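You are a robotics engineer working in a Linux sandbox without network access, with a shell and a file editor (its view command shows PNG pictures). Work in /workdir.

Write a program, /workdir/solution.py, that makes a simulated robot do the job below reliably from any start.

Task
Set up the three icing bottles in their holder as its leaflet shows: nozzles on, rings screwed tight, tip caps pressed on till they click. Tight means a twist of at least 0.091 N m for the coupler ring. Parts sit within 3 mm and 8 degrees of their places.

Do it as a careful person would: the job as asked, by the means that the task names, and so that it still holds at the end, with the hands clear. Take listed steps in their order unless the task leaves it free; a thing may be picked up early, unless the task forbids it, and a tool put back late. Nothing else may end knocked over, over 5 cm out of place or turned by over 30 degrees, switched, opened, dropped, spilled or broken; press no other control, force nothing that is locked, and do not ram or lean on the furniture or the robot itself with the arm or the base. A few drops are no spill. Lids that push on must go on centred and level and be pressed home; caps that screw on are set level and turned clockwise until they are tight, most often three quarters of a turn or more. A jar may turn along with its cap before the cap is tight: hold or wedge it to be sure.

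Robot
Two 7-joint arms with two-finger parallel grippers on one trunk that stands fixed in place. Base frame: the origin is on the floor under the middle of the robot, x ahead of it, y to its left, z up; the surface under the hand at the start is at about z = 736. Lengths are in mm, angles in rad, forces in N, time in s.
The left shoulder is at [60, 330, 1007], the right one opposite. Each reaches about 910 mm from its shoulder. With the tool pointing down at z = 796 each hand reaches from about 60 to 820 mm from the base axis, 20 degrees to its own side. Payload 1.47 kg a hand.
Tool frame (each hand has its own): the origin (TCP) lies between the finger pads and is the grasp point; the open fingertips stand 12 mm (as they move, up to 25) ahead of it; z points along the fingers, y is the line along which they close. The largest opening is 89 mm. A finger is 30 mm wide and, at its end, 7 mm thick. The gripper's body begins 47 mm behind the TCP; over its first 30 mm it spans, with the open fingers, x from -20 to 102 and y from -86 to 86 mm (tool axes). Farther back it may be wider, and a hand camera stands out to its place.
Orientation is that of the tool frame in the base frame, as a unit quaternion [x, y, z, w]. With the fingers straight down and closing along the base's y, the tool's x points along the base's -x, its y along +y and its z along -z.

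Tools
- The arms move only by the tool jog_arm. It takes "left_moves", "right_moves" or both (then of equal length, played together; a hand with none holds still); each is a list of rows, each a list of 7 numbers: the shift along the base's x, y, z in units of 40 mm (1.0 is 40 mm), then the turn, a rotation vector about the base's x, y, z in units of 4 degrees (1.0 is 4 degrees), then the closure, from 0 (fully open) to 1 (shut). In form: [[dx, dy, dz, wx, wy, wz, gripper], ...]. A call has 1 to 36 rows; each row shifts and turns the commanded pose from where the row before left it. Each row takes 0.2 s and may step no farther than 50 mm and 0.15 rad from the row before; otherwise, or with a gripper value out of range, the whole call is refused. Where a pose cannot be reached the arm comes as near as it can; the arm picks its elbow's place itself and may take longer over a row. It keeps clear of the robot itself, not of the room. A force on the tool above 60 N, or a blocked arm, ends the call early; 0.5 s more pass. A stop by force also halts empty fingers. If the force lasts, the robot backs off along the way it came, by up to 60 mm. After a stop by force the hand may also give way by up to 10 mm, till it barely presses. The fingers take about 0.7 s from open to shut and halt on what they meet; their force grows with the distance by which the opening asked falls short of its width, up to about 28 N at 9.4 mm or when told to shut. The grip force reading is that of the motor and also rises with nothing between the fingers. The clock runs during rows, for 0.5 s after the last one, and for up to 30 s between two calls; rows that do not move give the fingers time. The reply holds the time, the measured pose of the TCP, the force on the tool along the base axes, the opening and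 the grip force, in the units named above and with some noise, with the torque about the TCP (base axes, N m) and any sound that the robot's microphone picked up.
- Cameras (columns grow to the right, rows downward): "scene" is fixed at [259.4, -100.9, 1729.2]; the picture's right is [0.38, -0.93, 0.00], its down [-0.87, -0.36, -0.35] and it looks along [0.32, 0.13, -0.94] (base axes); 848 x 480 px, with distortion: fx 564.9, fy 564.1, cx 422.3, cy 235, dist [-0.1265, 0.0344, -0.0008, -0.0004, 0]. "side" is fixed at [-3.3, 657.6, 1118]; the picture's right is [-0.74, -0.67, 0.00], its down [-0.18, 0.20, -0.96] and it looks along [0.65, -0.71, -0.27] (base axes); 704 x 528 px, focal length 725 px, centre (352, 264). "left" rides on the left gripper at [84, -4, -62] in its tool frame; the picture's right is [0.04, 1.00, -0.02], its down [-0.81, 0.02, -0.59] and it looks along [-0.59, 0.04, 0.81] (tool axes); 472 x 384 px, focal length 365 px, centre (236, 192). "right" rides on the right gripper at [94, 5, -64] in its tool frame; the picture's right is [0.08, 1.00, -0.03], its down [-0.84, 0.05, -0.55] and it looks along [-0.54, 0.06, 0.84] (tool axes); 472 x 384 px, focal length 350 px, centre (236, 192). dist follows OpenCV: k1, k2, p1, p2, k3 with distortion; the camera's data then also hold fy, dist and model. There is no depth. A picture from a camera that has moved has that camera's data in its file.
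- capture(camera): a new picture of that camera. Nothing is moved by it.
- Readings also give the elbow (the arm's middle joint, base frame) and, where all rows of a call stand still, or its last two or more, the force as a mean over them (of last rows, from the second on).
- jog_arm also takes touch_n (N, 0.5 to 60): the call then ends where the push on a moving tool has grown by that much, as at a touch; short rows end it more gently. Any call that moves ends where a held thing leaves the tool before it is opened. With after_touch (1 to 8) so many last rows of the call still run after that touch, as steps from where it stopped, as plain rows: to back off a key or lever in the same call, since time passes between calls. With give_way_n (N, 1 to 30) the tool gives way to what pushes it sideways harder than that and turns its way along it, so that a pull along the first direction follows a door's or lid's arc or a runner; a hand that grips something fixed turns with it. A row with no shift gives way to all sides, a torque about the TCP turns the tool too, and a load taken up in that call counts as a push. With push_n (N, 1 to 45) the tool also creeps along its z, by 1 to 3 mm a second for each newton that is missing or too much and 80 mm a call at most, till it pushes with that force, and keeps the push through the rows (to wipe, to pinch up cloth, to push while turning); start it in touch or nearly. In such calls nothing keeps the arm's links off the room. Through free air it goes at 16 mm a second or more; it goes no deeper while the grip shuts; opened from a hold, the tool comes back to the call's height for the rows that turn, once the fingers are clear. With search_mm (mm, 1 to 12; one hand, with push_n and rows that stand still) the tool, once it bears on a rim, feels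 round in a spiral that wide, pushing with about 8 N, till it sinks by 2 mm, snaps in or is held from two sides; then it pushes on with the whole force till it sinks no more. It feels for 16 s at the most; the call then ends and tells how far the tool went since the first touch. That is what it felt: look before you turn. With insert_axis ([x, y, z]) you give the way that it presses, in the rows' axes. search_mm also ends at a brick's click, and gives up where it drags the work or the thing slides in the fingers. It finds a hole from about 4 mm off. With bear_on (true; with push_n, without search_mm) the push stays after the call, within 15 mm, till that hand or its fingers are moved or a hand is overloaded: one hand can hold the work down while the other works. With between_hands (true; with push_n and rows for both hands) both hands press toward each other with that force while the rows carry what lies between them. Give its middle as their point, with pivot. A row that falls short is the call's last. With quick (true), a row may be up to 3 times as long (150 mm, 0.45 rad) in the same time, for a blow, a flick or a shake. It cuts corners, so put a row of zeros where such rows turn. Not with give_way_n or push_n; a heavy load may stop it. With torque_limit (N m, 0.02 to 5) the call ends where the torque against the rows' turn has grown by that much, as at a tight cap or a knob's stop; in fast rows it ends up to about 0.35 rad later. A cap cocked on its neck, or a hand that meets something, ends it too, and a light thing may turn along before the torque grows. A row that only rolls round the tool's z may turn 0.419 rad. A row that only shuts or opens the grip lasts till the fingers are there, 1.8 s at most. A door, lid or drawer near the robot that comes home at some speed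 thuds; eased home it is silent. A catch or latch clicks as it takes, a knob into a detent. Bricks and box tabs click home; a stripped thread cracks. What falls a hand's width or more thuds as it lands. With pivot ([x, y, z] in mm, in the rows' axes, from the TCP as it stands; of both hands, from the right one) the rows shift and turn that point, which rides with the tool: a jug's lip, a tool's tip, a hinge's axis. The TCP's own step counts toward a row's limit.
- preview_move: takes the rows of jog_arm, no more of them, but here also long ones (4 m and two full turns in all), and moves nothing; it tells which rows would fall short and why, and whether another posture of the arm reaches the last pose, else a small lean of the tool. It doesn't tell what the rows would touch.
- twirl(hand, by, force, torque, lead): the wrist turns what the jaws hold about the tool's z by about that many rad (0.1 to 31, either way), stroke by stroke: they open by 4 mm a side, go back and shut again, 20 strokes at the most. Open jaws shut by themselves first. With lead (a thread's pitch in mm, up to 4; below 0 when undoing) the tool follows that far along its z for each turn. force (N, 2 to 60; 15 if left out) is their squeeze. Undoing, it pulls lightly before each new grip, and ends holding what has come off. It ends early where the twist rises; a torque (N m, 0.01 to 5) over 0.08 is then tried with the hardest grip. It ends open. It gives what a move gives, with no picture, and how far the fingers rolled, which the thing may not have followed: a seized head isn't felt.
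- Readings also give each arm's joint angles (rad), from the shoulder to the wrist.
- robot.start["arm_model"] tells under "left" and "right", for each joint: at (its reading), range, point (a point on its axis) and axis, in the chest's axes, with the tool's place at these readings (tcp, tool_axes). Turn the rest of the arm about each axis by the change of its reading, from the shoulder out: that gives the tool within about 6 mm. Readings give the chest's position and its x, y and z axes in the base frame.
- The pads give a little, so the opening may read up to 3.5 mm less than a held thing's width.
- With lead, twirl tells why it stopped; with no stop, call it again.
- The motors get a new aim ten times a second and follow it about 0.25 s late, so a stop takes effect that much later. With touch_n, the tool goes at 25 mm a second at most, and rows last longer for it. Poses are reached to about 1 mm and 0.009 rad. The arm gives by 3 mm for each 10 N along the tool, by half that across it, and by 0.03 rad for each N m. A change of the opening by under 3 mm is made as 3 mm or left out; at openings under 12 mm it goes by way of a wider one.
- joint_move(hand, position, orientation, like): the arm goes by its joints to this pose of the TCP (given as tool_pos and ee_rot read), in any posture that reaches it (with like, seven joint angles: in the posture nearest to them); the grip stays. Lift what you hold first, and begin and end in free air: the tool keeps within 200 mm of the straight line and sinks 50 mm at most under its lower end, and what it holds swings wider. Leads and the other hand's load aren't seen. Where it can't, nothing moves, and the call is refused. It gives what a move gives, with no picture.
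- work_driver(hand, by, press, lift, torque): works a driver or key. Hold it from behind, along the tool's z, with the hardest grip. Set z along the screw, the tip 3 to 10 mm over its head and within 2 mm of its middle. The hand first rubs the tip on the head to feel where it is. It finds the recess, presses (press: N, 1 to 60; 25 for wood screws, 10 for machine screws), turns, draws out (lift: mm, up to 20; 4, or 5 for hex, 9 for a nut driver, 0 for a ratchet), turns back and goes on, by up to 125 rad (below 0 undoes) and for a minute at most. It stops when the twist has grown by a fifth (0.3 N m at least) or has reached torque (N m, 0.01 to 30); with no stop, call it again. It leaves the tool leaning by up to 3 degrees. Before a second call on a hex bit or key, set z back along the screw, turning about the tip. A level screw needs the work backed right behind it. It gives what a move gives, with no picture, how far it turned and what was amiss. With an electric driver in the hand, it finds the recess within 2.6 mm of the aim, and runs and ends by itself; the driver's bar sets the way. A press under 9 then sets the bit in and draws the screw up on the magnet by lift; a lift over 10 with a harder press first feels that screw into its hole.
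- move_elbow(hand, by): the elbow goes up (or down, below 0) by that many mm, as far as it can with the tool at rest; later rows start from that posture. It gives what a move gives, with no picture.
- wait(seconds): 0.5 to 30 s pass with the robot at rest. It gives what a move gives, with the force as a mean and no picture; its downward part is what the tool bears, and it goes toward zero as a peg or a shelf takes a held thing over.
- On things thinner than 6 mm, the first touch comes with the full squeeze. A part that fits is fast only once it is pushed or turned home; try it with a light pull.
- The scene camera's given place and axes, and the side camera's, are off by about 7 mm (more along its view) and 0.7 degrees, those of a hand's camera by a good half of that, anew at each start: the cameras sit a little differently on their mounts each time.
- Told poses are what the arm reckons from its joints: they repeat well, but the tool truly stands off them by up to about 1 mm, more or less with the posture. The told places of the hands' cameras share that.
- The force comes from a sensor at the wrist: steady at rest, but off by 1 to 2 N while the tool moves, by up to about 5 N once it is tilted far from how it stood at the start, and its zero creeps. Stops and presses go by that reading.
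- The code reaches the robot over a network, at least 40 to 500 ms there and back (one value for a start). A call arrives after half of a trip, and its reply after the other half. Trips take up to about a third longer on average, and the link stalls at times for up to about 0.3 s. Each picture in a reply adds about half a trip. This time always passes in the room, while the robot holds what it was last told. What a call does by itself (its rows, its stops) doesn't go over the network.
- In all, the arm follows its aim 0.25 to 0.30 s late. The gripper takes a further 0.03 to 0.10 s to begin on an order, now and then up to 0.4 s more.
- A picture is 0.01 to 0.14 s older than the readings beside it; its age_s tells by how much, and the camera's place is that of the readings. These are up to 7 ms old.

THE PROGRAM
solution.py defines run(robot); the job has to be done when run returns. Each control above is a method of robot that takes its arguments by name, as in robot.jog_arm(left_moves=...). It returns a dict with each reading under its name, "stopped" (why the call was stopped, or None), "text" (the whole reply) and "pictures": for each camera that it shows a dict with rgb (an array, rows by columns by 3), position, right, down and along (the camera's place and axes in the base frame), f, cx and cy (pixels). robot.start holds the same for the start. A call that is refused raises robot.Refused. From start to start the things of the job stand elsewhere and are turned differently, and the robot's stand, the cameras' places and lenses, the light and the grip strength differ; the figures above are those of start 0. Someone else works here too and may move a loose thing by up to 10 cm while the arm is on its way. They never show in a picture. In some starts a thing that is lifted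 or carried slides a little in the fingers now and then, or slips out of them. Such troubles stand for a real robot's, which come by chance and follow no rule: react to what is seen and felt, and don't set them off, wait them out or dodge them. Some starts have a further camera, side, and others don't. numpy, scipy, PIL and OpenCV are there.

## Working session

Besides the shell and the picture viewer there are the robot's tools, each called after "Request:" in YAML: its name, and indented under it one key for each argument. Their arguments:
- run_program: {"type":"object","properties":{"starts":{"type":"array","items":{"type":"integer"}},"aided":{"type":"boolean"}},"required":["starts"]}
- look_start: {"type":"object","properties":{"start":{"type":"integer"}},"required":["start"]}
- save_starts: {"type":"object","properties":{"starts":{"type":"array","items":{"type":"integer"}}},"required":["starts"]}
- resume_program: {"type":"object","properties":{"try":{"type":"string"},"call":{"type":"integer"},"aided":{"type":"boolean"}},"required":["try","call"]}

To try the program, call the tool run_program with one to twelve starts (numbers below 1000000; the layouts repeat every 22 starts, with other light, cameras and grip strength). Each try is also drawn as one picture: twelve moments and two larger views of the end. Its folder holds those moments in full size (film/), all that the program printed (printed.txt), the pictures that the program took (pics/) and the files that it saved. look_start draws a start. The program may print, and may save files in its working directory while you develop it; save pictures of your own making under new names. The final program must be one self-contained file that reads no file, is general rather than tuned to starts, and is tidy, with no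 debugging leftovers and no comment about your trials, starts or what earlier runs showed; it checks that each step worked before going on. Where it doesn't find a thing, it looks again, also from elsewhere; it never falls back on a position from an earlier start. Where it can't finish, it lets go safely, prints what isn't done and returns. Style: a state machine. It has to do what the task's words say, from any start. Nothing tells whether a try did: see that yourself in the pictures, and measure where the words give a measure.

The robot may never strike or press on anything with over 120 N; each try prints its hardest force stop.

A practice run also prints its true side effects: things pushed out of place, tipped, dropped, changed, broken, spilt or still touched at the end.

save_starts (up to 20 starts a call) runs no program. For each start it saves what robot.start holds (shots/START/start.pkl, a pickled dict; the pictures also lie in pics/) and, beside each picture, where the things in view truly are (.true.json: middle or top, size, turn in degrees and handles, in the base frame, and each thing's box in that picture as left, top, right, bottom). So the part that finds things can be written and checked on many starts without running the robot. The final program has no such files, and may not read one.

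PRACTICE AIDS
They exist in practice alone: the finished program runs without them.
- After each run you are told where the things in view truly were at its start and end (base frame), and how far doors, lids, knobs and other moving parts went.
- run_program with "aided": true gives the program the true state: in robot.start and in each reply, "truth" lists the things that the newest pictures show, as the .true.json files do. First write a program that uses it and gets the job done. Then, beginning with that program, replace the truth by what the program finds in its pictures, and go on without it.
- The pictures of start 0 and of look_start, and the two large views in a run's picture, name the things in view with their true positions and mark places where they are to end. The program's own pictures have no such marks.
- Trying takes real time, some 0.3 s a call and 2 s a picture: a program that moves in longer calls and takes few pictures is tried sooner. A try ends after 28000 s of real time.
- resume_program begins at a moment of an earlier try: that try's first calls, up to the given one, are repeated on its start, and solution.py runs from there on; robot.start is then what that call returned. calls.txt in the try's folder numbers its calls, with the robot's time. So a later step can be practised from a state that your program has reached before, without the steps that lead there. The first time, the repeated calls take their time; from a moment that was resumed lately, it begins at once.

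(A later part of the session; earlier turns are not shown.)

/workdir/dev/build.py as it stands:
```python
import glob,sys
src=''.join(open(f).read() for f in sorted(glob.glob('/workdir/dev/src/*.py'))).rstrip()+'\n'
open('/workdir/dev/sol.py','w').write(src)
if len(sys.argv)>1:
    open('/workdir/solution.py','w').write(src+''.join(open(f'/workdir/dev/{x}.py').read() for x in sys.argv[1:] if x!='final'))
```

Request:
run_program:
  starts: [0,5,13,16,20,27,36,41]
  aided: true

```text
start 0: the program ran to its end; ended at 1174 s after 657 calls; force stops 0; side effects: none; picture: runs/029_start0/film.png
truly, at the start (base frame, mm): bottle holder middle [547.0, -21.0, 753.0], turned -142.0 degrees; pink icing bottle middle [531.0, 194.0, 796.0], turned 135.0 degrees; star nozzle middle [689.0, -184.0, 761.0], turned -117.0 degrees; blue icing bottle middle [712.0, 188.0, 796.0], turned -172.0 degrees; writing nozzle middle [707.0, -290.0, 761.0], turned 79.0 degrees; green icing bottle middle [565.0, 377.0, 788.0], turned -110.0 degrees; leaf nozzle middle [654.0, -229.0, 761.0], turned 161.0 degrees; coupler ring middle [618.0, -188.0, 752.0], turned -77.0 degrees; pink tip cap middle [541.0, -308.0, 754.0], turned 12.0 degrees; coupler ring middle [554.0, -171.0, 752.0], turned -177.0 degrees; blue tip cap middle [530.0, -276.0, 754.0], turned -91.0 degrees; coupler ring middle [632.0, -312.0, 752.0], turned -106.0 degrees; green tip cap middle [553.0, -345.0, 754.0], turned -124.0 degrees; nozzle board middle [607.0, -235.0, 740.0], turned -76.0 degrees; tea towel middle [479.0, -566.0, 756.0], its own corners [[614.0, -557.0, 737.0], [544.0, -506.0, 737.0], [348.0, -615.0, 737.0], [447.0, -580.0, 764.0]], 21% lying open; bottle board middle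 [613.0, 250.0, 740.0], turned -81.0 degrees
truly, at the end (base frame, mm): bottle holder middle [547.0, -21.0, 753.0], turned -142.0 degrees; pink icing bottle middle [618.0, 24.0, 796.0], turned 126.0 degrees; star nozzle middle [618.0, 24.0, 856.0], turned -129.0 degrees; blue icing bottle middle [552.0, -27.0, 796.0], turned -144.0 degrees; writing nozzle middle [551.0, -27.0, 856.0], turned 143.0 degrees; green icing bottle middle [485.0, -79.0, 796.0], turned -144.0 degrees; leaf nozzle middle [485.0, -78.0, 856.0], turned -164.0 degrees; coupler ring middle [618.0, 24.0, 836.0], turned 48.0 degrees; pink tip cap middle [618.0, 24.0, 867.0], turned 96.0 degrees; coupler ring middle [485.0, -79.0, 836.0], turned -39.0 degrees; blue tip cap middle [551.0, -27.0, 867.0], turned -28.0 degrees; coupler ring middle [552.0, -27.0, 836.0], turned 34.0 degrees; green tip cap middle [485.0, -78.0, 867.0], turned -66.0 degrees; tea towel middle [479.0, -566.0, 756.0], its own corners [[614.0, -557.0, 737.0], [544.0, -506.0, 737.0], [348.0, -615.0, 737.0], [447.0, -580.0, 764.0]], 21% lying open; pink t-shirt middle [483.0, 606.0, 768.0], its own corners (two of the hem, then the upper outer ends) [[562.0, 609.0, 738.0], [490.0, 602.0, 737.0], [435.0, 705.0, 737.0], [536.0, 528.0, 737.0]], the middle of its top edge [399.0, 630.0, 741.0], 20% lying open
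take: dropped the black nozzle on purpose over the holder
take: dropped the blue cap on purpose over the holder
take: the blue cap is not where it was
Done: the three bottles stand in the holder with their nozzles, tight rings and clicked caps.

start 5: the program ran to its end; ended at 1762 s after 962 calls; force stops 0; side effects: none; picture: runs/029_start5/film.png
truly, at the start (base frame, mm): bottle holder middle [618.0, 20.0, 748.0], turned 3.0 degrees; pink icing bottle middle [697.0, 347.0, 791.0], turned 18.0 degrees; star nozzle middle [568.0, -389.0, 747.0], turned -83.0 degrees; blue icing bottle middle [739.0, 292.0, 791.0], turned -132.0 degrees; writing nozzle middle [683.0, -310.0, 754.0], turned 13.0 degrees; green icing bottle middle [565.0, 369.0, 791.0], turned 29.0 degrees; leaf nozzle middle [723.0, -171.0, 754.0], turned 179.0 degrees; coupler ring middle [758.0, -273.0, 738.0], turned 165.0 degrees; pink tip cap middle [565.0, -279.0, 747.0], turned -159.0 degrees; coupler ring middle [560.0, -211.0, 746.0], turned 41.0 degrees; blue tip cap middle [584.0, -182.0, 747.0], turned -125.0 degrees; coupler ring middle [647.0, -260.0, 746.0], turned -109.0 degrees; green tip cap middle [708.0, -386.0, 740.0], turned 168.0 degrees; nozzle board middle [639.0, -255.0, 734.0], turned -84.0 degrees; bottle board middle [637.0, 295.0, 735.0], turned -90.0 degrees; tea towel middle [524.0, -598.0, 751.0], its own corners [[658.0, -584.0, 731.0], [587.0, -536.0, 731.0], [394.0, -652.0, 731.0], [492.0, -614.0, 758.0]], 21% lying open
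truly, at the end (base frame, mm): bottle holder middle [618.0, 24.0, 748.0], turned 0.0 degrees; pink icing bottle middle [534.0, 30.0, 791.0], turned 0.0 degrees; star nozzle middle [534.0, 30.0, 850.0], turned -46.0 degrees; blue icing bottle middle [618.0, 30.0, 791.0], turned -90.0 degrees; writing nozzle middle [619.0, 31.0, 850.0], turned 36.0 degrees; green icing bottle middle [701.0, 32.0, 791.0], turned -2.0 degrees; leaf nozzle middle [702.0, 32.0, 850.0], turned -9.0 degrees; coupler ring middle [701.0, 32.0, 830.0], turned -92.0 degrees; pink tip cap middle [534.0, 30.0, 861.0], turned -136.0 degrees; coupler ring middle [618.0, 30.0, 830.0], turned 176.0 degrees; blue tip cap middle [619.0, 31.0, 861.0], turned -52.0 degrees; coupler ring middle [534.0, 30.0, 830.0], turned 43.0 degrees; green tip cap middle [757.0, 23.0, 740.0], turned 24.0 degrees; pink t-shirt middle [484.0, 573.0, 762.0], its own corners (two of the hem, then the upper outer ends) [[563.0, 579.0, 732.0], [491.0, 570.0, 732.0], [433.0, 670.0, 731.0], [541.0, 497.0, 731.0]], the middle of its top edge [400.0, 594.0, 735.0], 20% lying open; tea towel middle [524.0, -598.0, 751.0], its own corners [[658.0, -584.0, 731.0], [587.0, -536.0, 731.0], [394.0, -652.0, 731.0], [492.0, -614.0, 758.0]], 21% lying open
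take: dropped the black nozzle on purpose over the holder
take: the green cap did not come up
put_on: stopped (right hand): the held thing left the tool; the commanded pose is now the measured one
take: dropped the blue cap on purpose over the holder
nudge: no hand has the room to push
nudge: no hand has the room to push
nudge: no hand has the room to push
nudge: no hand has the room to push
nudge: no hand has the room to push
nudge: no hand has the room to push
nudge: no hand has the room to push
nudge: no hand has the room to push
nudge: no hand has the room to push
nudge: no hand has the room to push
Not done: the green bottle has no cap.

start 13: the program ran to its end; ended at 1074 s after 639 calls; force stops 0; side effects: none; picture: runs/029_start13/film.png
truly, at the start (base frame, mm): bottle holder middle [651.0, -8.0, 767.0], turned -5.0 degrees; pink icing bottle middle [768.0, 308.0, 810.0], turned 123.0 degrees; star nozzle middle [627.0, -172.0, 774.0], turned 48.0 degrees; green icing bottle middle [646.0, 187.0, 810.0], turned 49.0 degrees; writing nozzle middle [754.0, -177.0, 774.0], turned 48.0 degrees; blue icing bottle middle [663.0, 321.0, 810.0], turned -144.0 degrees; leaf nozzle middle [741.0, -347.0, 774.0], turned 118.0 degrees; coupler ring middle [677.0, -203.0, 765.0], turned 34.0 degrees; pink tip cap middle [702.0, -286.0, 767.0], turned -148.0 degrees; coupler ring middle [644.0, -248.0, 765.0], turned 41.0 degrees; green tip cap middle [758.0, -232.0, 767.0], turned 115.0 degrees; coupler ring middle [627.0, -309.0, 765.0], turned -28.0 degrees; blue tip cap middle [598.0, -238.0, 767.0], turned -168.0 degrees; tea towel middle [478.0, -550.0, 769.0], its own corners [[612.0, -560.0, 750.0], [551.0, -500.0, 750.0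], [341.0, -580.0, 750.0], [444.0, -560.0, 777.0]], 21% lying open; nozzle board middle [657.0, -255.0, 753.0], turned -97.0 degrees; bottle board middle [764.0, 263.0, 753.0], turned -92.0 degrees
truly, at the end (base frame, mm): bottle holder middle [652.0, -8.0, 767.0], turned -5.0 degrees; pink icing bottle middle [568.0, 6.0, 810.0], turned 83.0 degrees; star nozzle middle [568.0, 6.0, 870.0], turned 103.0 degrees; green icing bottle middle [653.0, 0.0, 810.0], turned 175.0 degrees; writing nozzle middle [653.0, 0.0, 870.0], turned 65.0 degrees; blue icing bottle middle [737.0, -8.0, 810.0], turned 84.0 degrees; leaf nozzle middle [737.0, -8.0, 870.0], turned 148.0 degrees; coupler ring middle [737.0, -8.0, 850.0], turned 116.0 degrees; pink tip cap middle [568.0, 6.0, 882.0], turned -162.0 degrees; coupler ring middle [568.0, 6.0, 850.0], turned -102.0 degrees; green tip cap middle [653.0, 0.0, 882.0], turned 107.0 degrees; coupler ring middle [653.0, 0.0, 850.0], turned 65.0 degrees; blue tip cap middle [737.0, -8.0, 882.0], turned -127.0 degrees; tea towel middle [478.0, -550.0, 769.0], its own corners [[612.0, -560.0, 750.0], [551.0, -500.0, 750.0], [341.0, -580.0, 750.0], [444.0, -560.0, 777.0]], 21% lying open
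put_on: the blue bottle can't reach its place in this grip
put_on: the blue bottle can't reach its place in this grip
take: dropped the gold nozzle on purpose over the holder
take: dropped the white ring on purpose over the holder
take: the pink cap is not where it was
Done: the three bottles stand in the holder with their nozzles, tight rings and clicked caps.

start 16: the program ran to its end; ended at 1258 s after 707 calls; force stops 0; side effects: none; picture: runs/029_start16/film.png
truly, at the start (base frame, mm): bottle holder middle [508.0, 15.0, 747.0], turned 156.0 degrees; green icing bottle middle [437.0, 311.0, 781.0], turned -128.0 degrees; star nozzle middle [563.0, -377.0, 754.0], turned -146.0 degrees; blue icing bottle middle [588.0, 230.0, 789.0], turned 34.0 degrees; writing nozzle middle [679.0, -368.0, 754.0], turned 148.0 degrees; pink icing bottle middle [450.0, 186.0, 789.0], turned -23.0 degrees; leaf nozzle middle [545.0, -242.0, 754.0], turned -160.0 degrees; coupler ring middle [694.0, -213.0, 746.0], turned 30.0 degrees; green tip cap middle [535.0, -326.0, 747.0], turned -171.0 degrees; coupler ring middle [648.0, -280.0, 746.0], turned 91.0 degrees; blue tip cap middle [520.0, -187.0, 747.0], turned 61.0 degrees; coupler ring middle [663.0, -334.0, 746.0], turned -14.0 degrees; pink tip cap middle [508.0, -264.0, 747.0], turned -16.0 degrees; nozzle board middle [601.0, -293.0, 734.0], turned -94.0 degrees; tea towel middle [453.0, -594.0, 751.0], its own corners [[587.0, -582.0, 731.0], [517.0, -532.0, 731.0], [322.0, -645.0, 731.0], [421.0, -609.0, 758.0]], 21% lying open; bottle board middle [578.0, 222.0, 734.0], turned -105.0 degrees
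truly, at the end (base frame, mm): bottle holder middle [509.0, 15.0, 747.0], turned 154.0 degrees; green icing bottle middle [580.0, -26.0, 789.0], turned -117.0 degrees; star nozzle middle [580.0, -26.0, 847.0], turned -115.0 degrees; blue icing bottle middle [506.0, 10.0, 789.0], turned -26.0 degrees; writing nozzle middle [506.0, 10.0, 847.0], turned -161.0 degrees; pink icing bottle middle [433.0, 44.0, 789.0], turned -27.0 degrees; leaf nozzle middle [433.0, 45.0, 847.0], turned -138.0 degrees; coupler ring middle [506.0, 10.0, 827.0], turned -70.0 degrees; green tip cap middle [580.0, -26.0, 858.0], turned -134.0 degrees; coupler ring middle [433.0, 44.0, 827.0], turned 1.0 degrees; blue tip cap middle [506.0, 10.0, 858.0], turned 56.0 degrees; coupler ring middle [580.0, -26.0, 827.0], turned -92.0 degrees; pink tip cap middle [433.0, 45.0, 858.0], turned 57.0 degrees; pink t-shirt middle [436.0, 578.0, 762.0], its own corners (two of the hem, then the upper outer ends) [[515.0, 583.0, 732.0], [443.0, 574.0, 732.0], [387.0, 676.0, 731.0], [491.0, 501.0, 731.0]], the middle of its top edge [352.0, 601.0, 735.0], 20% lying open; tea towel middle [453.0, -594.0, 751.0], its own corners [[587.0, -582.0, 731.0], [517.0, -532.0, 731.0], [322.0, -645.0, 731.0], [421.0, -609.0, 758.0]], 21% lying open; nozzle board middle [601.0, -293.0, 734.0], turned -94.0 degrees
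take: the pink bottle did not come up
take: dropped the silver nozzle on purpose over the holder
take: dropped the pink cap on purpose over the holder
put_on: stopped in row 4 (right hand): the held thing left the tool; the commanded pose is now the measured one
Done: the three bottles stand in the holder with their nozzles, tight rings and clicked caps.

start 20: the program ran to its end; ended at 1028 s after 591 calls; force stops 0; side effects: none; picture: runs/029_start20/film.png
truly, at the start (base frame, mm): bottle holder middle [644.0, -53.0, 762.0], turned 6.0 degrees; blue icing bottle middle [595.0, 259.0, 806.0], turned -114.0 degrees; star nozzle middle [735.0, -373.0, 769.0], turned 22.0 degrees; green icing bottle middle [713.0, 223.0, 806.0], turned 108.0 degrees; writing nozzle middle [749.0, -243.0, 769.0], turned 149.0 degrees; pink icing bottle middle [758.0, 156.0, 806.0], turned -70.0 degrees; leaf nozzle middle [688.0, -361.0, 769.0], turned 159.0 degrees; coupler ring middle [575.0, -283.0, 760.0], turned -130.0 degrees; blue tip cap middle [727.0, -326.0, 762.0], turned 41.0 degrees; coupler ring middle [664.0, -264.0, 760.0], turned -20.0 degrees; green tip cap middle [607.0, -173.0, 762.0], turned 92.0 degrees; coupler ring middle [644.0, -327.0, 760.0], turned -8.0 degrees; pink tip cap middle [614.0, -256.0, 762.0], turned 109.0 degrees; nozzle board middle [664.0, -276.0, 748.0], turned -106.0 degrees; tea towel middle [532.0, -601.0, 764.0], its own corners [[666.0, -593.0, 745.0], [597.0, -542.0, 745.0], [400.0, -649.0, 745.0], [499.0, -615.0, 772.0]], 21% lying open
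truly, at the end (base frame, mm): bottle holder middle [644.0, -56.0, 762.0], turned 4.0 degrees; blue icing bottle middle [556.0, -54.0, 807.0], turned -85.0 degrees; star nozzle middle [556.0, -55.0, 869.0], turned 33.0 degrees; green icing bottle middle [643.0, -48.0, 807.0], turned -178.0 degrees; writing nozzle middle [644.0, -49.0, 869.0], turned 158.0 degrees; pink icing bottle middle [731.0, -42.0, 807.0], turned -88.0 degrees; leaf nozzle middle [730.0, -41.0, 869.0], turned 177.0 degrees; coupler ring middle [643.0, -48.0, 848.0], turned 124.0 degrees; blue tip cap middle [556.0, -55.0, 881.0], turned 66.0 degrees; coupler ring middle [731.0, -42.0, 848.0], turned -127.0 degrees; green tip cap middle [644.0, -49.0, 881.0], turned -95.0 degrees; coupler ring middle [556.0, -54.0, 848.0], turned 159.0 degrees; pink tip cap middle [730.0, -41.0, 881.0], turned 88.0 degrees; pink t-shirt middle [547.0, 571.0, 776.0], its own corners (two of the hem, then the upper outer ends) [[626.0, 573.0, 745.0], [554.0, 567.0, 745.0], [500.0, 670.0, 745.0], [600.0, 492.0, 745.0]], the middle of its top edge [463.0, 596.0, 749.0], 20% lying open; tea towel middle [532.0, -601.0, 764.0], its own corners [[666.0, -593.0, 745.0], [597.0, -542.0, 745.0], [400.0, -649.0, 745.0], [499.0, -615.0, 772.0]], 21% lying open
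take: dropped the white ring on purpose over the holder
take: dropped the green cap on purpose over the holder
Done: the three bottles stand in the holder with their nozzles, tight rings and clicked caps.

start 27: the program ran to its end; ended at 1341 s after 712 calls; force stops 0; side effects: none; picture: runs/029_start27/film.png
truly, at the start (base frame, mm): bottle holder middle [618.0, 20.0, 748.0], turned 3.0 degrees; pink icing bottle middle [697.0, 347.0, 791.0], turned 18.0 degrees; star nozzle middle [568.0, -389.0, 747.0], turned -83.0 degrees; blue icing bottle middle [739.0, 292.0, 791.0], turned -132.0 degrees; writing nozzle middle [683.0, -310.0, 754.0], turned 13.0 degrees; green icing bottle middle [565.0, 369.0, 791.0], turned 29.0 degrees; leaf nozzle middle [723.0, -171.0, 754.0], turned 179.0 degrees; coupler ring middle [758.0, -273.0, 738.0], turned 165.0 degrees; pink tip cap middle [565.0, -279.0, 747.0], turned -159.0 degrees; coupler ring middle [560.0, -211.0, 746.0], turned 41.0 degrees; blue tip cap middle [584.0, -182.0, 747.0], turned -125.0 degrees; coupler ring middle [647.0, -260.0, 746.0], turned -109.0 degrees; green tip cap middle [708.0, -386.0, 740.0], turned 168.0 degrees; nozzle board middle [639.0, -255.0, 734.0], turned -84.0 degrees; tea towel middle [524.0, -598.0, 751.0], its own corners [[658.0, -584.0, 731.0], [587.0, -536.0, 731.0], [394.0, -652.0, 731.0], [492.0, -614.0, 758.0]], 21% lying open; bottle board middle [637.0, 295.0, 735.0], turned -90.0 degrees
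truly, at the end (base frame, mm): bottle holder middle [618.0, 21.0, 748.0], turned 3.0 degrees; pink icing bottle middle [534.0, 25.0, 791.0], turned 1.0 degrees; star nozzle middle [534.0, 25.0, 850.0], turned -46.0 degrees; blue icing bottle middle [618.0, 29.0, 791.0], turned -87.0 degrees; writing nozzle middle [617.0, 29.0, 850.0], turned 54.0 degrees; green icing bottle middle [701.0, 32.0, 791.0], turned 0.0 degrees; leaf nozzle middle [701.0, 32.0, 850.0], turned 62.0 degrees; coupler ring middle [701.0, 32.0, 830.0], turned -9.0 degrees; pink tip cap middle [534.0, 25.0, 861.0], turned -111.0 degrees; coupler ring middle [534.0, 25.0, 830.0], turned -88.0 degrees; blue tip cap middle [617.0, 29.0, 861.0], turned -101.0 degrees; coupler ring middle [618.0, 29.0, 830.0], turned 52.0 degrees; green tip cap middle [701.0, 32.0, 861.0], turned -157.0 degrees; pink t-shirt middle [484.0, 573.0, 762.0], its own corners (two of the hem, then the upper outer ends) [[563.0, 579.0, 732.0], [491.0, 570.0, 732.0], [433.0, 670.0, 731.0], [541.0, 497.0, 731.0]], the middle of its top edge [400.0, 594.0, 735.0], 20% lying open; tea towel middle [524.0, -598.0, 751.0], its own corners [[658.0, -584.0, 731.0], [587.0, -536.0, 731.0], [394.0, -652.0, 731.0], [492.0, -614.0, 758.0]], 21% lying open
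take: dropped the black nozzle on purpose over the holder
study: the black nozzle is not where it seemed to be
take: dropped the white ring on purpose over the holder
take: the white ring is not where it was
put_on: stopped in row 4 (right hand): the held thing left the tool; the commanded pose is now the measured one
Done: the three bottles stand in the holder with their nozzles, tight rings and clicked caps.

start 36: the program ran to its end; ended at 986 s after 577 calls; force stops 0; side effects: none; picture: runs/029_start36/film.png
truly, at the start (base frame, mm): bottle holder middle [620.0, -50.0, 751.0], turned 166.0 degrees; pink icing bottle middle [776.0, 305.0, 795.0], turned 126.0 degrees; star nozzle middle [714.0, -232.0, 758.0], turned 144.0 degrees; blue icing bottle middle [758.0, 204.0, 795.0], turned 42.0 degrees; writing nozzle middle [713.0, -391.0, 750.0], turned -20.0 degrees; green icing bottle middle [556.0, 275.0, 787.0], turned -99.0 degrees; leaf nozzle middle [734.0, -195.0, 758.0], turned 33.0 degrees; coupler ring middle [676.0, -160.0, 749.0], turned 122.0 degrees; pink tip cap middle [579.0, -258.0, 750.0], turned 77.0 degrees; coupler ring middle [637.0, -215.0, 749.0], turned -95.0 degrees; blue tip cap middle [707.0, -282.0, 750.0], turned 160.0 degrees; coupler ring middle [660.0, -269.0, 749.0], turned 39.0 degrees; green tip cap middle [595.0, -174.0, 750.0], turned -140.0 degrees; nozzle board middle [669.0, -229.0, 737.0], turned -105.0 degrees; bottle board middle [727.0, 255.0, 737.0], turned -102.0 degrees
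truly, at the end (base frame, mm): bottle holder middle [620.0, -50.0, 751.0], turned 165.0 degrees; pink icing bottle middle [702.0, -79.0, 795.0], turned 164.0 degrees; star nozzle middle [701.0, -79.0, 857.0], turned -27.0 degrees; blue icing bottle middle [617.0, -57.0, 795.0], turned 75.0 degrees; writing nozzle middle [617.0, -57.0, 857.0], turned -6.0 degrees; green icing bottle middle [534.0, -36.0, 795.0], turned -106.0 degrees; leaf nozzle middle [534.0, -36.0, 857.0], turned 5.0 degrees; coupler ring middle [617.0, -57.0, 836.0], turned 23.0 degrees; pink tip cap middle [701.0, -79.0, 869.0], turned 50.0 degrees; coupler ring middle [534.0, -36.0, 836.0], turned -171.0 degrees; blue tip cap middle [617.0, -57.0, 869.0], turned -178.0 degrees; coupler ring middle [702.0, -79.0, 836.0], turned -74.0 degrees; green tip cap middle [534.0, -36.0, 869.0], turned -106.0 degrees; tea towel middle [460.0, -574.0, 753.0], its own corners [[594.0, -582.0, 734.0], [532.0, -523.0, 734.0], [323.0, -607.0, 734.0], [426.0, -585.0, 760.0]], 21% lying open; pink t-shirt middle [607.0, 588.0, 764.0], its own corners (two of the hem, then the upper outer ends) [[686.0, 582.0, 734.0], [613.0, 584.0, 734.0], [572.0, 692.0, 734.0], [651.0, 504.0, 734.0]], the middle of its top edge [527.0, 622.0, 738.0], 20% lying open
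take: dropped the gold nozzle on purpose over the holder
take: the right hand has no free way
take: dropped the green cap on purpose over the holder
Done: the three bottles stand in the holder with their nozzles, tight rings and clicked caps.

start 41: the program ran to its end; ended at 833 s after 496 calls; force stops 0; side effects: none; picture: runs/029_start41/film.png
truly, at the start (base frame, mm): bottle holder middle [645.0, 123.0, 756.0], turned 13.0 degrees; green icing bottle middle [605.0, 360.0, 797.0], turned -72.0 degrees; star nozzle middle [768.0, -40.0, 755.0], turned -129.0 degrees; pink icing bottle middle [650.0, 326.0, 797.0], turned 168.0 degrees; writing nozzle middle [598.0, -128.0, 763.0], turned -150.0 degrees; blue icing bottle middle [520.0, 327.0, 797.0], turned -16.0 degrees; leaf nozzle middle [718.0, -31.0, 763.0], turned 147.0 degrees; coupler ring middle [636.0, -113.0, 755.0], turned -69.0 degrees; green tip cap middle [686.0, -48.0, 757.0], turned 46.0 degrees; coupler ring middle [712.0, -142.0, 755.0], turned 175.0 degrees; pink tip cap middle [595.0, -198.0, 757.0], turned -167.0 degrees; coupler ring middle [659.0, -212.0, 755.0], turned -81.0 degrees; blue tip cap middle [610.0, -233.0, 757.0], turned -137.0 degrees; nozzle board middle [662.0, -143.0, 744.0], turned -70.0 degrees; tea towel middle [557.0, -464.0, 760.0], its own corners [[690.0, -442.0, 741.0], [616.0, -398.0, 741.0], [431.0, -526.0, 741.0], [526.0, -482.0, 768.0]], 21% lying open
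truly, at the end (base frame, mm): bottle holder middle [645.0, 123.0, 756.0], turned 13.0 degrees; green icing bottle middle [567.0, 111.0, 796.0], turned -78.0 degrees; star nozzle middle [567.0, 110.0, 852.0], turned -109.0 degrees; pink icing bottle middle [643.0, 129.0, 796.0], turned -169.0 degrees; writing nozzle middle [643.0, 129.0, 852.0], turned -142.0 degrees; blue icing bottle middle [720.0, 147.0, 796.0], turned 12.0 degrees; leaf nozzle middle [721.0, 147.0, 852.0], turned 157.0 degrees; coupler ring middle [567.0, 111.0, 833.0], turned 171.0 degrees; green tip cap middle [567.0, 110.0, 863.0], turned -146.0 degrees; coupler ring middle [643.0, 129.0, 833.0], turned 83.0 degrees; pink tip cap middle [643.0, 129.0, 863.0], turned -143.0 degrees; coupler ring middle [720.0, 147.0, 833.0], turned -172.0 degrees; blue tip cap middle [721.0, 147.0, 863.0], turned 172.0 degrees; tea towel middle [557.0, -464.0, 760.0], its own corners [[690.0, -442.0, 741.0], [616.0, -398.0, 741.0], [431.0, -526.0, 741.0], [526.0, -482.0, 768.0]], 21% lying open; pink t-shirt middle [447.0, 702.0, 772.0], its own corners (two of the hem, then the upper outer ends) [[525.0, 713.0, 741.0], [454.0, 699.0, 741.0], [390.0, 796.0, 741.0], [508.0, 630.0, 741.0]], the middle of its top edge [361.0, 718.0, 745.0], 20% lying open; bottle board middle [606.0, 383.0, 744.0], turned -53.0 degrees
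take: the right hand fell short of its goal
take: dropped the green cap on purpose over the holder
Done: the three bottles stand in the holder with their nozzles, tight rings and clicked caps.
```

```bash
cd /workdir/dev && python3 build.py final; grep -n -B8 -A14 "held thing left" ../runs/029_start5/log.txt | cut -c1-160 | head -50; echo ----; grep -n -B7 -A6 "can't reach" ../runs/029_start13/log.txt | cut -c1-160; echo ----; grep -n -B4 -A5 "fell short" ../runs/029_start41/log.txt | cut -c1-200; echo ----; grep -n -B4 -A4 "no free way" ../runs/029_start36/log.txt | cut -c1-160
```

```text
179-[802 #434]   turn -280 lim 0.08 stop False z 849.7 M [0.03, 0.09, 0.02] F [0.6, 0.9, 2.6] open 31.2
180-[814 #438]   turn -280 lim 0.08 stop True z 848.4 M [0.0, 0.0, 0.01] F [-0.1, 0.4, 0.2] open 30.7
181-[818 #441]   turn -40 lim 0.18 stop True z 848.4 M [0.03, 0.06, 0.0] F [0.6, 0.2, 0.2] open 30.7
182-[820 #443] CHECK
183-[820 #444]   track white ring 0.62 by [-0.1  0.3 -0.  -0.2  0.1  0. ] err [ 0.3  0.2 -1. ] tilt 0/0
184-[820 #444] TAKE green cap right lean 24 cost 18 socket 2 
185-[832 #450]   track green cap 0.89 by [-0.3 -0.4 -0.   0.   0.  -0. ] err [-0.9 -0.4 -1.4] tilt 0/0
186-[836 #452]   track green cap 0.79 by [ 0.5  0.1 -0.1 -0.   0.  -0. ] err [-0.4 -0.3 -1.4] tilt 0/0
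187:[842 #456]   ! jog_arm stopped in row 3 (right hand): the held thing left the tool; the commanded pose is now the measured one
188-[842 #456] >>> take: the green cap did not come up
189-[842 #456] RECOVER
190-[844 #458] SEARCH
191-[856 #466]   stereo [ 706.9 -386.4  744.6]
192-[856 #466]   found green cap 0.91 err [-0.9  0.1 -0.9] tilt 0/0 
193-[856 #466] TAKE green cap right lean 24 cost 18 socket 2 
194-[864 #470]   track green cap 0.93 by [ 0.  -0.2 -0.   0.  -0.   0. ] err [-0.8 -0.1 -0.9] tilt 0/0
195-[868 #472]   track green cap 0.77 by [ 0.3 -0.2 -0.1  0.   0.  -0. ] err [-0.5 -0.3 -1. ] tilt 0/0
196-[873 #476] PUT_ON
197:[877 #478]   ! joint_move stopped (right hand): the held thing left the tool; the commanded pose is now the measured one
198:[877 #478] >>> put_on: stopped (right hand): the held thing left the tool; the commanded pose is now the measured one
199-[877 #478] RECOVER
200-[879 #480] SEARCH
201-[890 #487]   stereo [680.2  30.9 744.6]
202-[890 #487]   found green cap 0.56 err [-0.8 -0.5 -0.4] tilt 90/90 doubtful
203-[890 #487] STUDY
204-[917 #502]   found green cap 0.72 err [ 0.   1.2 -0.2] tilt 90/90 doubtful
205-[917 #502] TAKE pink cap right lean 0 cost 0 socket 0 
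206-[929 #509]   track pink cap 0.97 by [-0.4  0.   0.  -0.   0.  -0. ] err [-0.6 -0.3  0.1] tilt 0/0
207-[933 #511]   track pink cap 0.88 by [ 0.4  0.1 -0.2  0.   0.  -0. ] err [-0.2 -0.1 -0.1] tilt 0/0
208-[938 #515] PUT_ON
209-[944 #519]   load 0.79 by [ 0.7 -0.1 -0.  -0.1  0.6  0. ] err [ 0.4 -0.1 -0.5] tilt 1/0 open 19.9
210-[944 #519]   track base 0.82 by [-0.8  0.6  0.1  0.   0.  -1. ] err [-0.4  0.1 -1.4] tilt 0/0
211-[946 #521]   load 0.84 by [-0.   0.2 -0.   0.   0.5  0. ] err [ 0.2  0.1 -0.4] tilt 0/1 open 19.9
212-[946 #521]   track base 0.81 by [ 0.1 -0.4  0.   0.   0.  -0.6] err [-0.2 -0.3 -1.5] tilt 0/0
----
46-[174 #108]   track pink bottle 0.85 by [-0.2  0.2  0.1  0.4 -0.9  0. ] err [-0.2  0.5 -0.4] tilt 1/0
47-[174 #108] TAKE blue bottle left lean 12 cost 33 socket 2 
48-[178 #111]   track blue bottle 0.96 by [-0.7  0.   0.  -0.   0.   0.1] err [-0.5  0.1 -0.4] tilt 0/0
49-[184 #113]   track blue bottle 0.93 by [ 0.5 -0.  -0.1 -0.  -0.   0.2] err [ 0.   0.1 -0.5] tilt 0/0
50-[189 #117] PUT_ON
51-[193 #121]   load 0.62 by [-0.7  0.1  5.3 -0.1  0.5  0. ] err [-0.7  0.5 -0.9] tilt 0/0 open 42.4
52-[193 #121]   track base 0.91 by [ 0.1  0.1 -0.   0.   0.   0. ] err [ 0.3  0.9 -0.6] tilt 0/0
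53:[193 #121] >>> put_on: the blue bottle can't reach its place in this grip
54-[193 #121] RECOVER
55-[195 #122] PUT_ON
56:[195 #122] >>> put_on: the blue bottle can't reach its place in this grip
57-[195 #122] RECOVER
58-[196 #123] PUT_ASIDE
59-[196 #124]   load 0.80 by [ 0.4 -0.3  0.  -0.   0.1 -0. ] err [-0.4  0.2 -0.1] tilt 1/0 open 42.4
60-[204 #127]   touch 4 left [ -0.5  -0.1 -50.4] F [-0.2 -0.3 -2.3]
61-[207 #130] SEARCH
62-[216 #138]   stereo [ 400.  -140.   763.8]
----
124-[456 #263]   track white ring 0.61 by [-0.2  1.   0.1 -0.4  0.   0. ] err [-0.3 -0.8 -0.2] tilt 0/0
125-[456 #263] TAKE white ring right lean 0 cost 1 socket 0 
126-[463 #268]   track white ring 0.91 by [ 0.2  0.3 -0.  -0.  -0.  -0. ] err [-0.6  0.1  0.4] tilt 0/0
127-[467 #270]   track white ring 0.89 by [-0.4  0.2 -0.   0.   0.   0. ] err [-1.   0.3  0.3] tilt 0/0
128:[479 #278] >>> take: the right hand fell short of its goal
129-[479 #278] RECOVER
130-[480 #279] PUT_ON
131-[482 #282]   load 0.75 by [ 0.7  0.  -0.   0.1 -0.1  0. ] err [ 0.5 -0.4  0. ] tilt 0/0 open 29.6
132-[482 #282]   track base 0.84 by [-0.2 -0.4  0.   0.   0.  -0.4] err [-0.7 -0.7 -0.3] tilt 0/0
133-[485 #284]   load 0.88 by [ 0.2 -0.2  0.   0.   0.1  0. ] err [ 0.3 -0.1  0.4] tilt 0/0 open 29.6
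----
95-[370 #227]   found gold nozzle 0.65 err [ 1.  -1.8  1.4] tilt 19/20 doubtful
96-[370 #227] STUDY
97-[388 #238]   found gold nozzle 0.46 err [-0.2 -0.8  1.2] tilt 25/20 doubtful
98-[388 #238] TAKE gold nozzle right lean -24 cost 50 socket 0 
99:[393 #239] >>> take: the right hand has no free way
100-[393 #239] RECOVER
101-[394 #240] TAKE gold nozzle right lean -24 cost 62 socket 0 
102-[401 #244]   track gold nozzle 0.68 by [ 0.8 -0.1 -0.   0.1  0.1  0. ] err [ 0.6 -0.9  1.2] tilt 25/20
103-[405 #246]   track gold nozzle 0.64 by [-0.2 -0.1  0.1  0.3  0.4  0. ] err [ 0.5 -1.1  1.2] tilt 25/20
```

View /workdir/runs/029_start5/film.png

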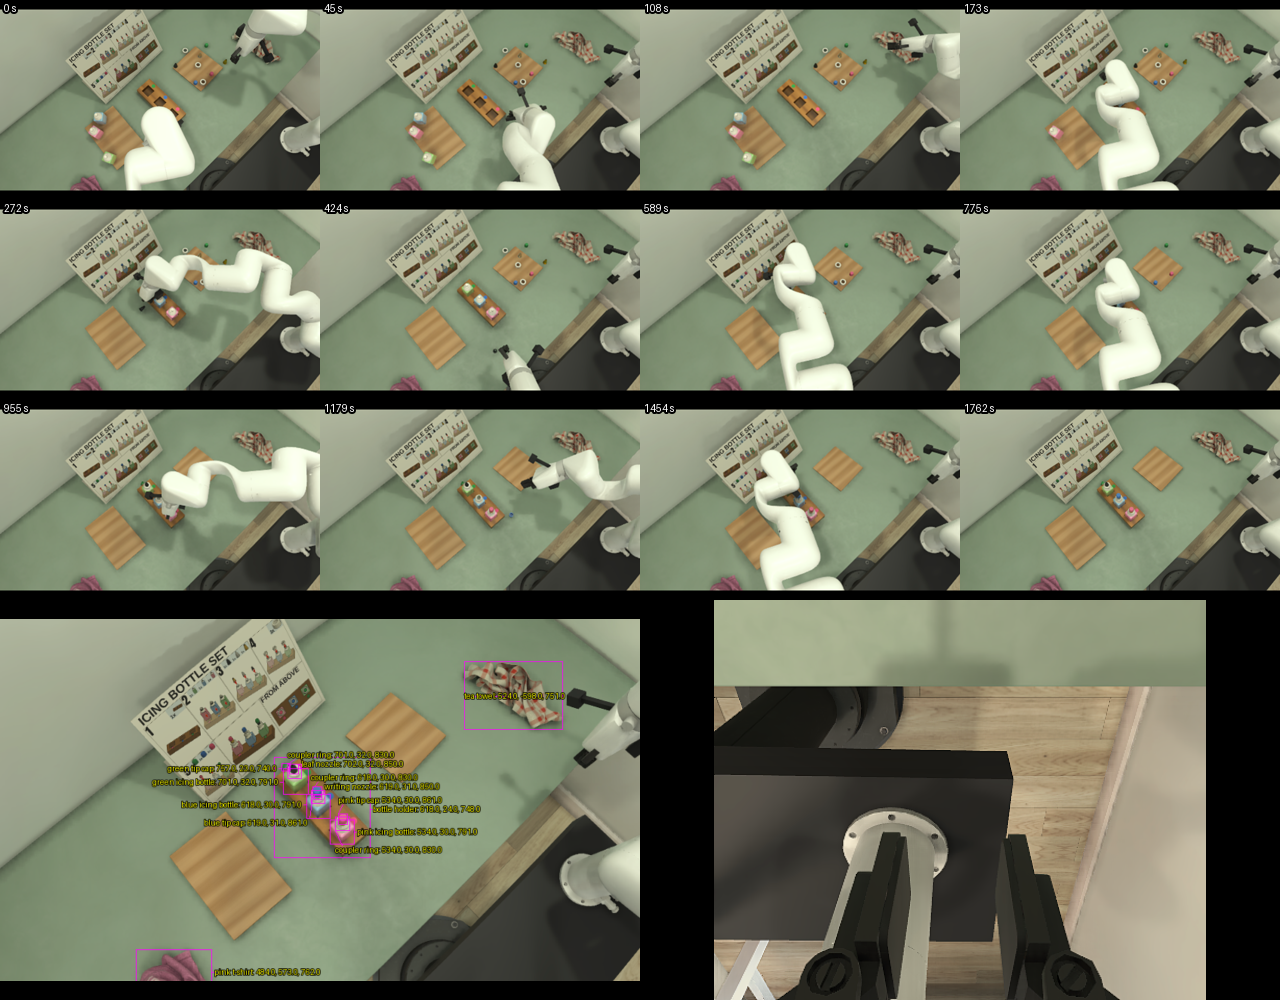

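```bash
cd /workdir; ls; wc solution.py; awk 'length>120' solution.py | head; grep -n -i -E "debug|stress|pickle|open\(|truth|imwrite|trial|start [0-9]" solution.py | head -20; ls dev dev/src
```

```text
dev
pics
runs
shots
solution.py
start0
view
  2364  14066 119300 solution.py
875:    def is_open(self, points):
933:        is_open = self.is_open(places)
1613:            if rooms.min() < min(rooms[0] - 3, part.solid.radius) or not self.world.is_open(part.middle + 70 * way):
dev:
af.sh
asides.py
build.py
cache
cache.py
ccache.py
common.py
debug.py
e1.py
e2.py
e3.py
e4.py
e5.py
e6.py
ecommon.py
ed.py
hist.py
jcommon.py
joints.py
lcommon.py
leaf0.py
lg.sh
loads.py
look1.py
pics.py
rel.py
replay.py
rows.py
scores.py
seg.sh
shape1.py
shape2.py
slides.py
sol.py
src
state.py
stress.py
stress2.py
stress3.py
t10.py
t11.py
t12.py
t13.py
t14.py
t15.py
t16.py
t17.py
t18.py
t19.py
t2.py
t20.py
t21.py
t22.py
t23.py
t24.py
t25.py
t26.py
t27.py
t28.py
t29.py
t3.py
t30.py
t31.py
t32.py
t33.py
t34.py
t35.py
t36.py
t37.py
t38.py
t39.py
t4.py
t40.py
t41.py
t42.py
t43.py
t44.py
t45.py
t46.py
t47.py
t48.py
t49.py
t5.py
t6.py
t7.py
t8.py
t9.py
t_chain.py
t_hint.py
t_holder.py
t_parts.py
t_rel.py
t_scene.py
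tight.py
vis0.py
xlib.py

dev/src:
00_header.py
10_geometry.py
20_solids.py
25_kinds.py
30_views.py
40_finding.py
45_world.py
47_leaflet.py
50_chain.py
55_hand.py
60_planner.py
70_job.py
```

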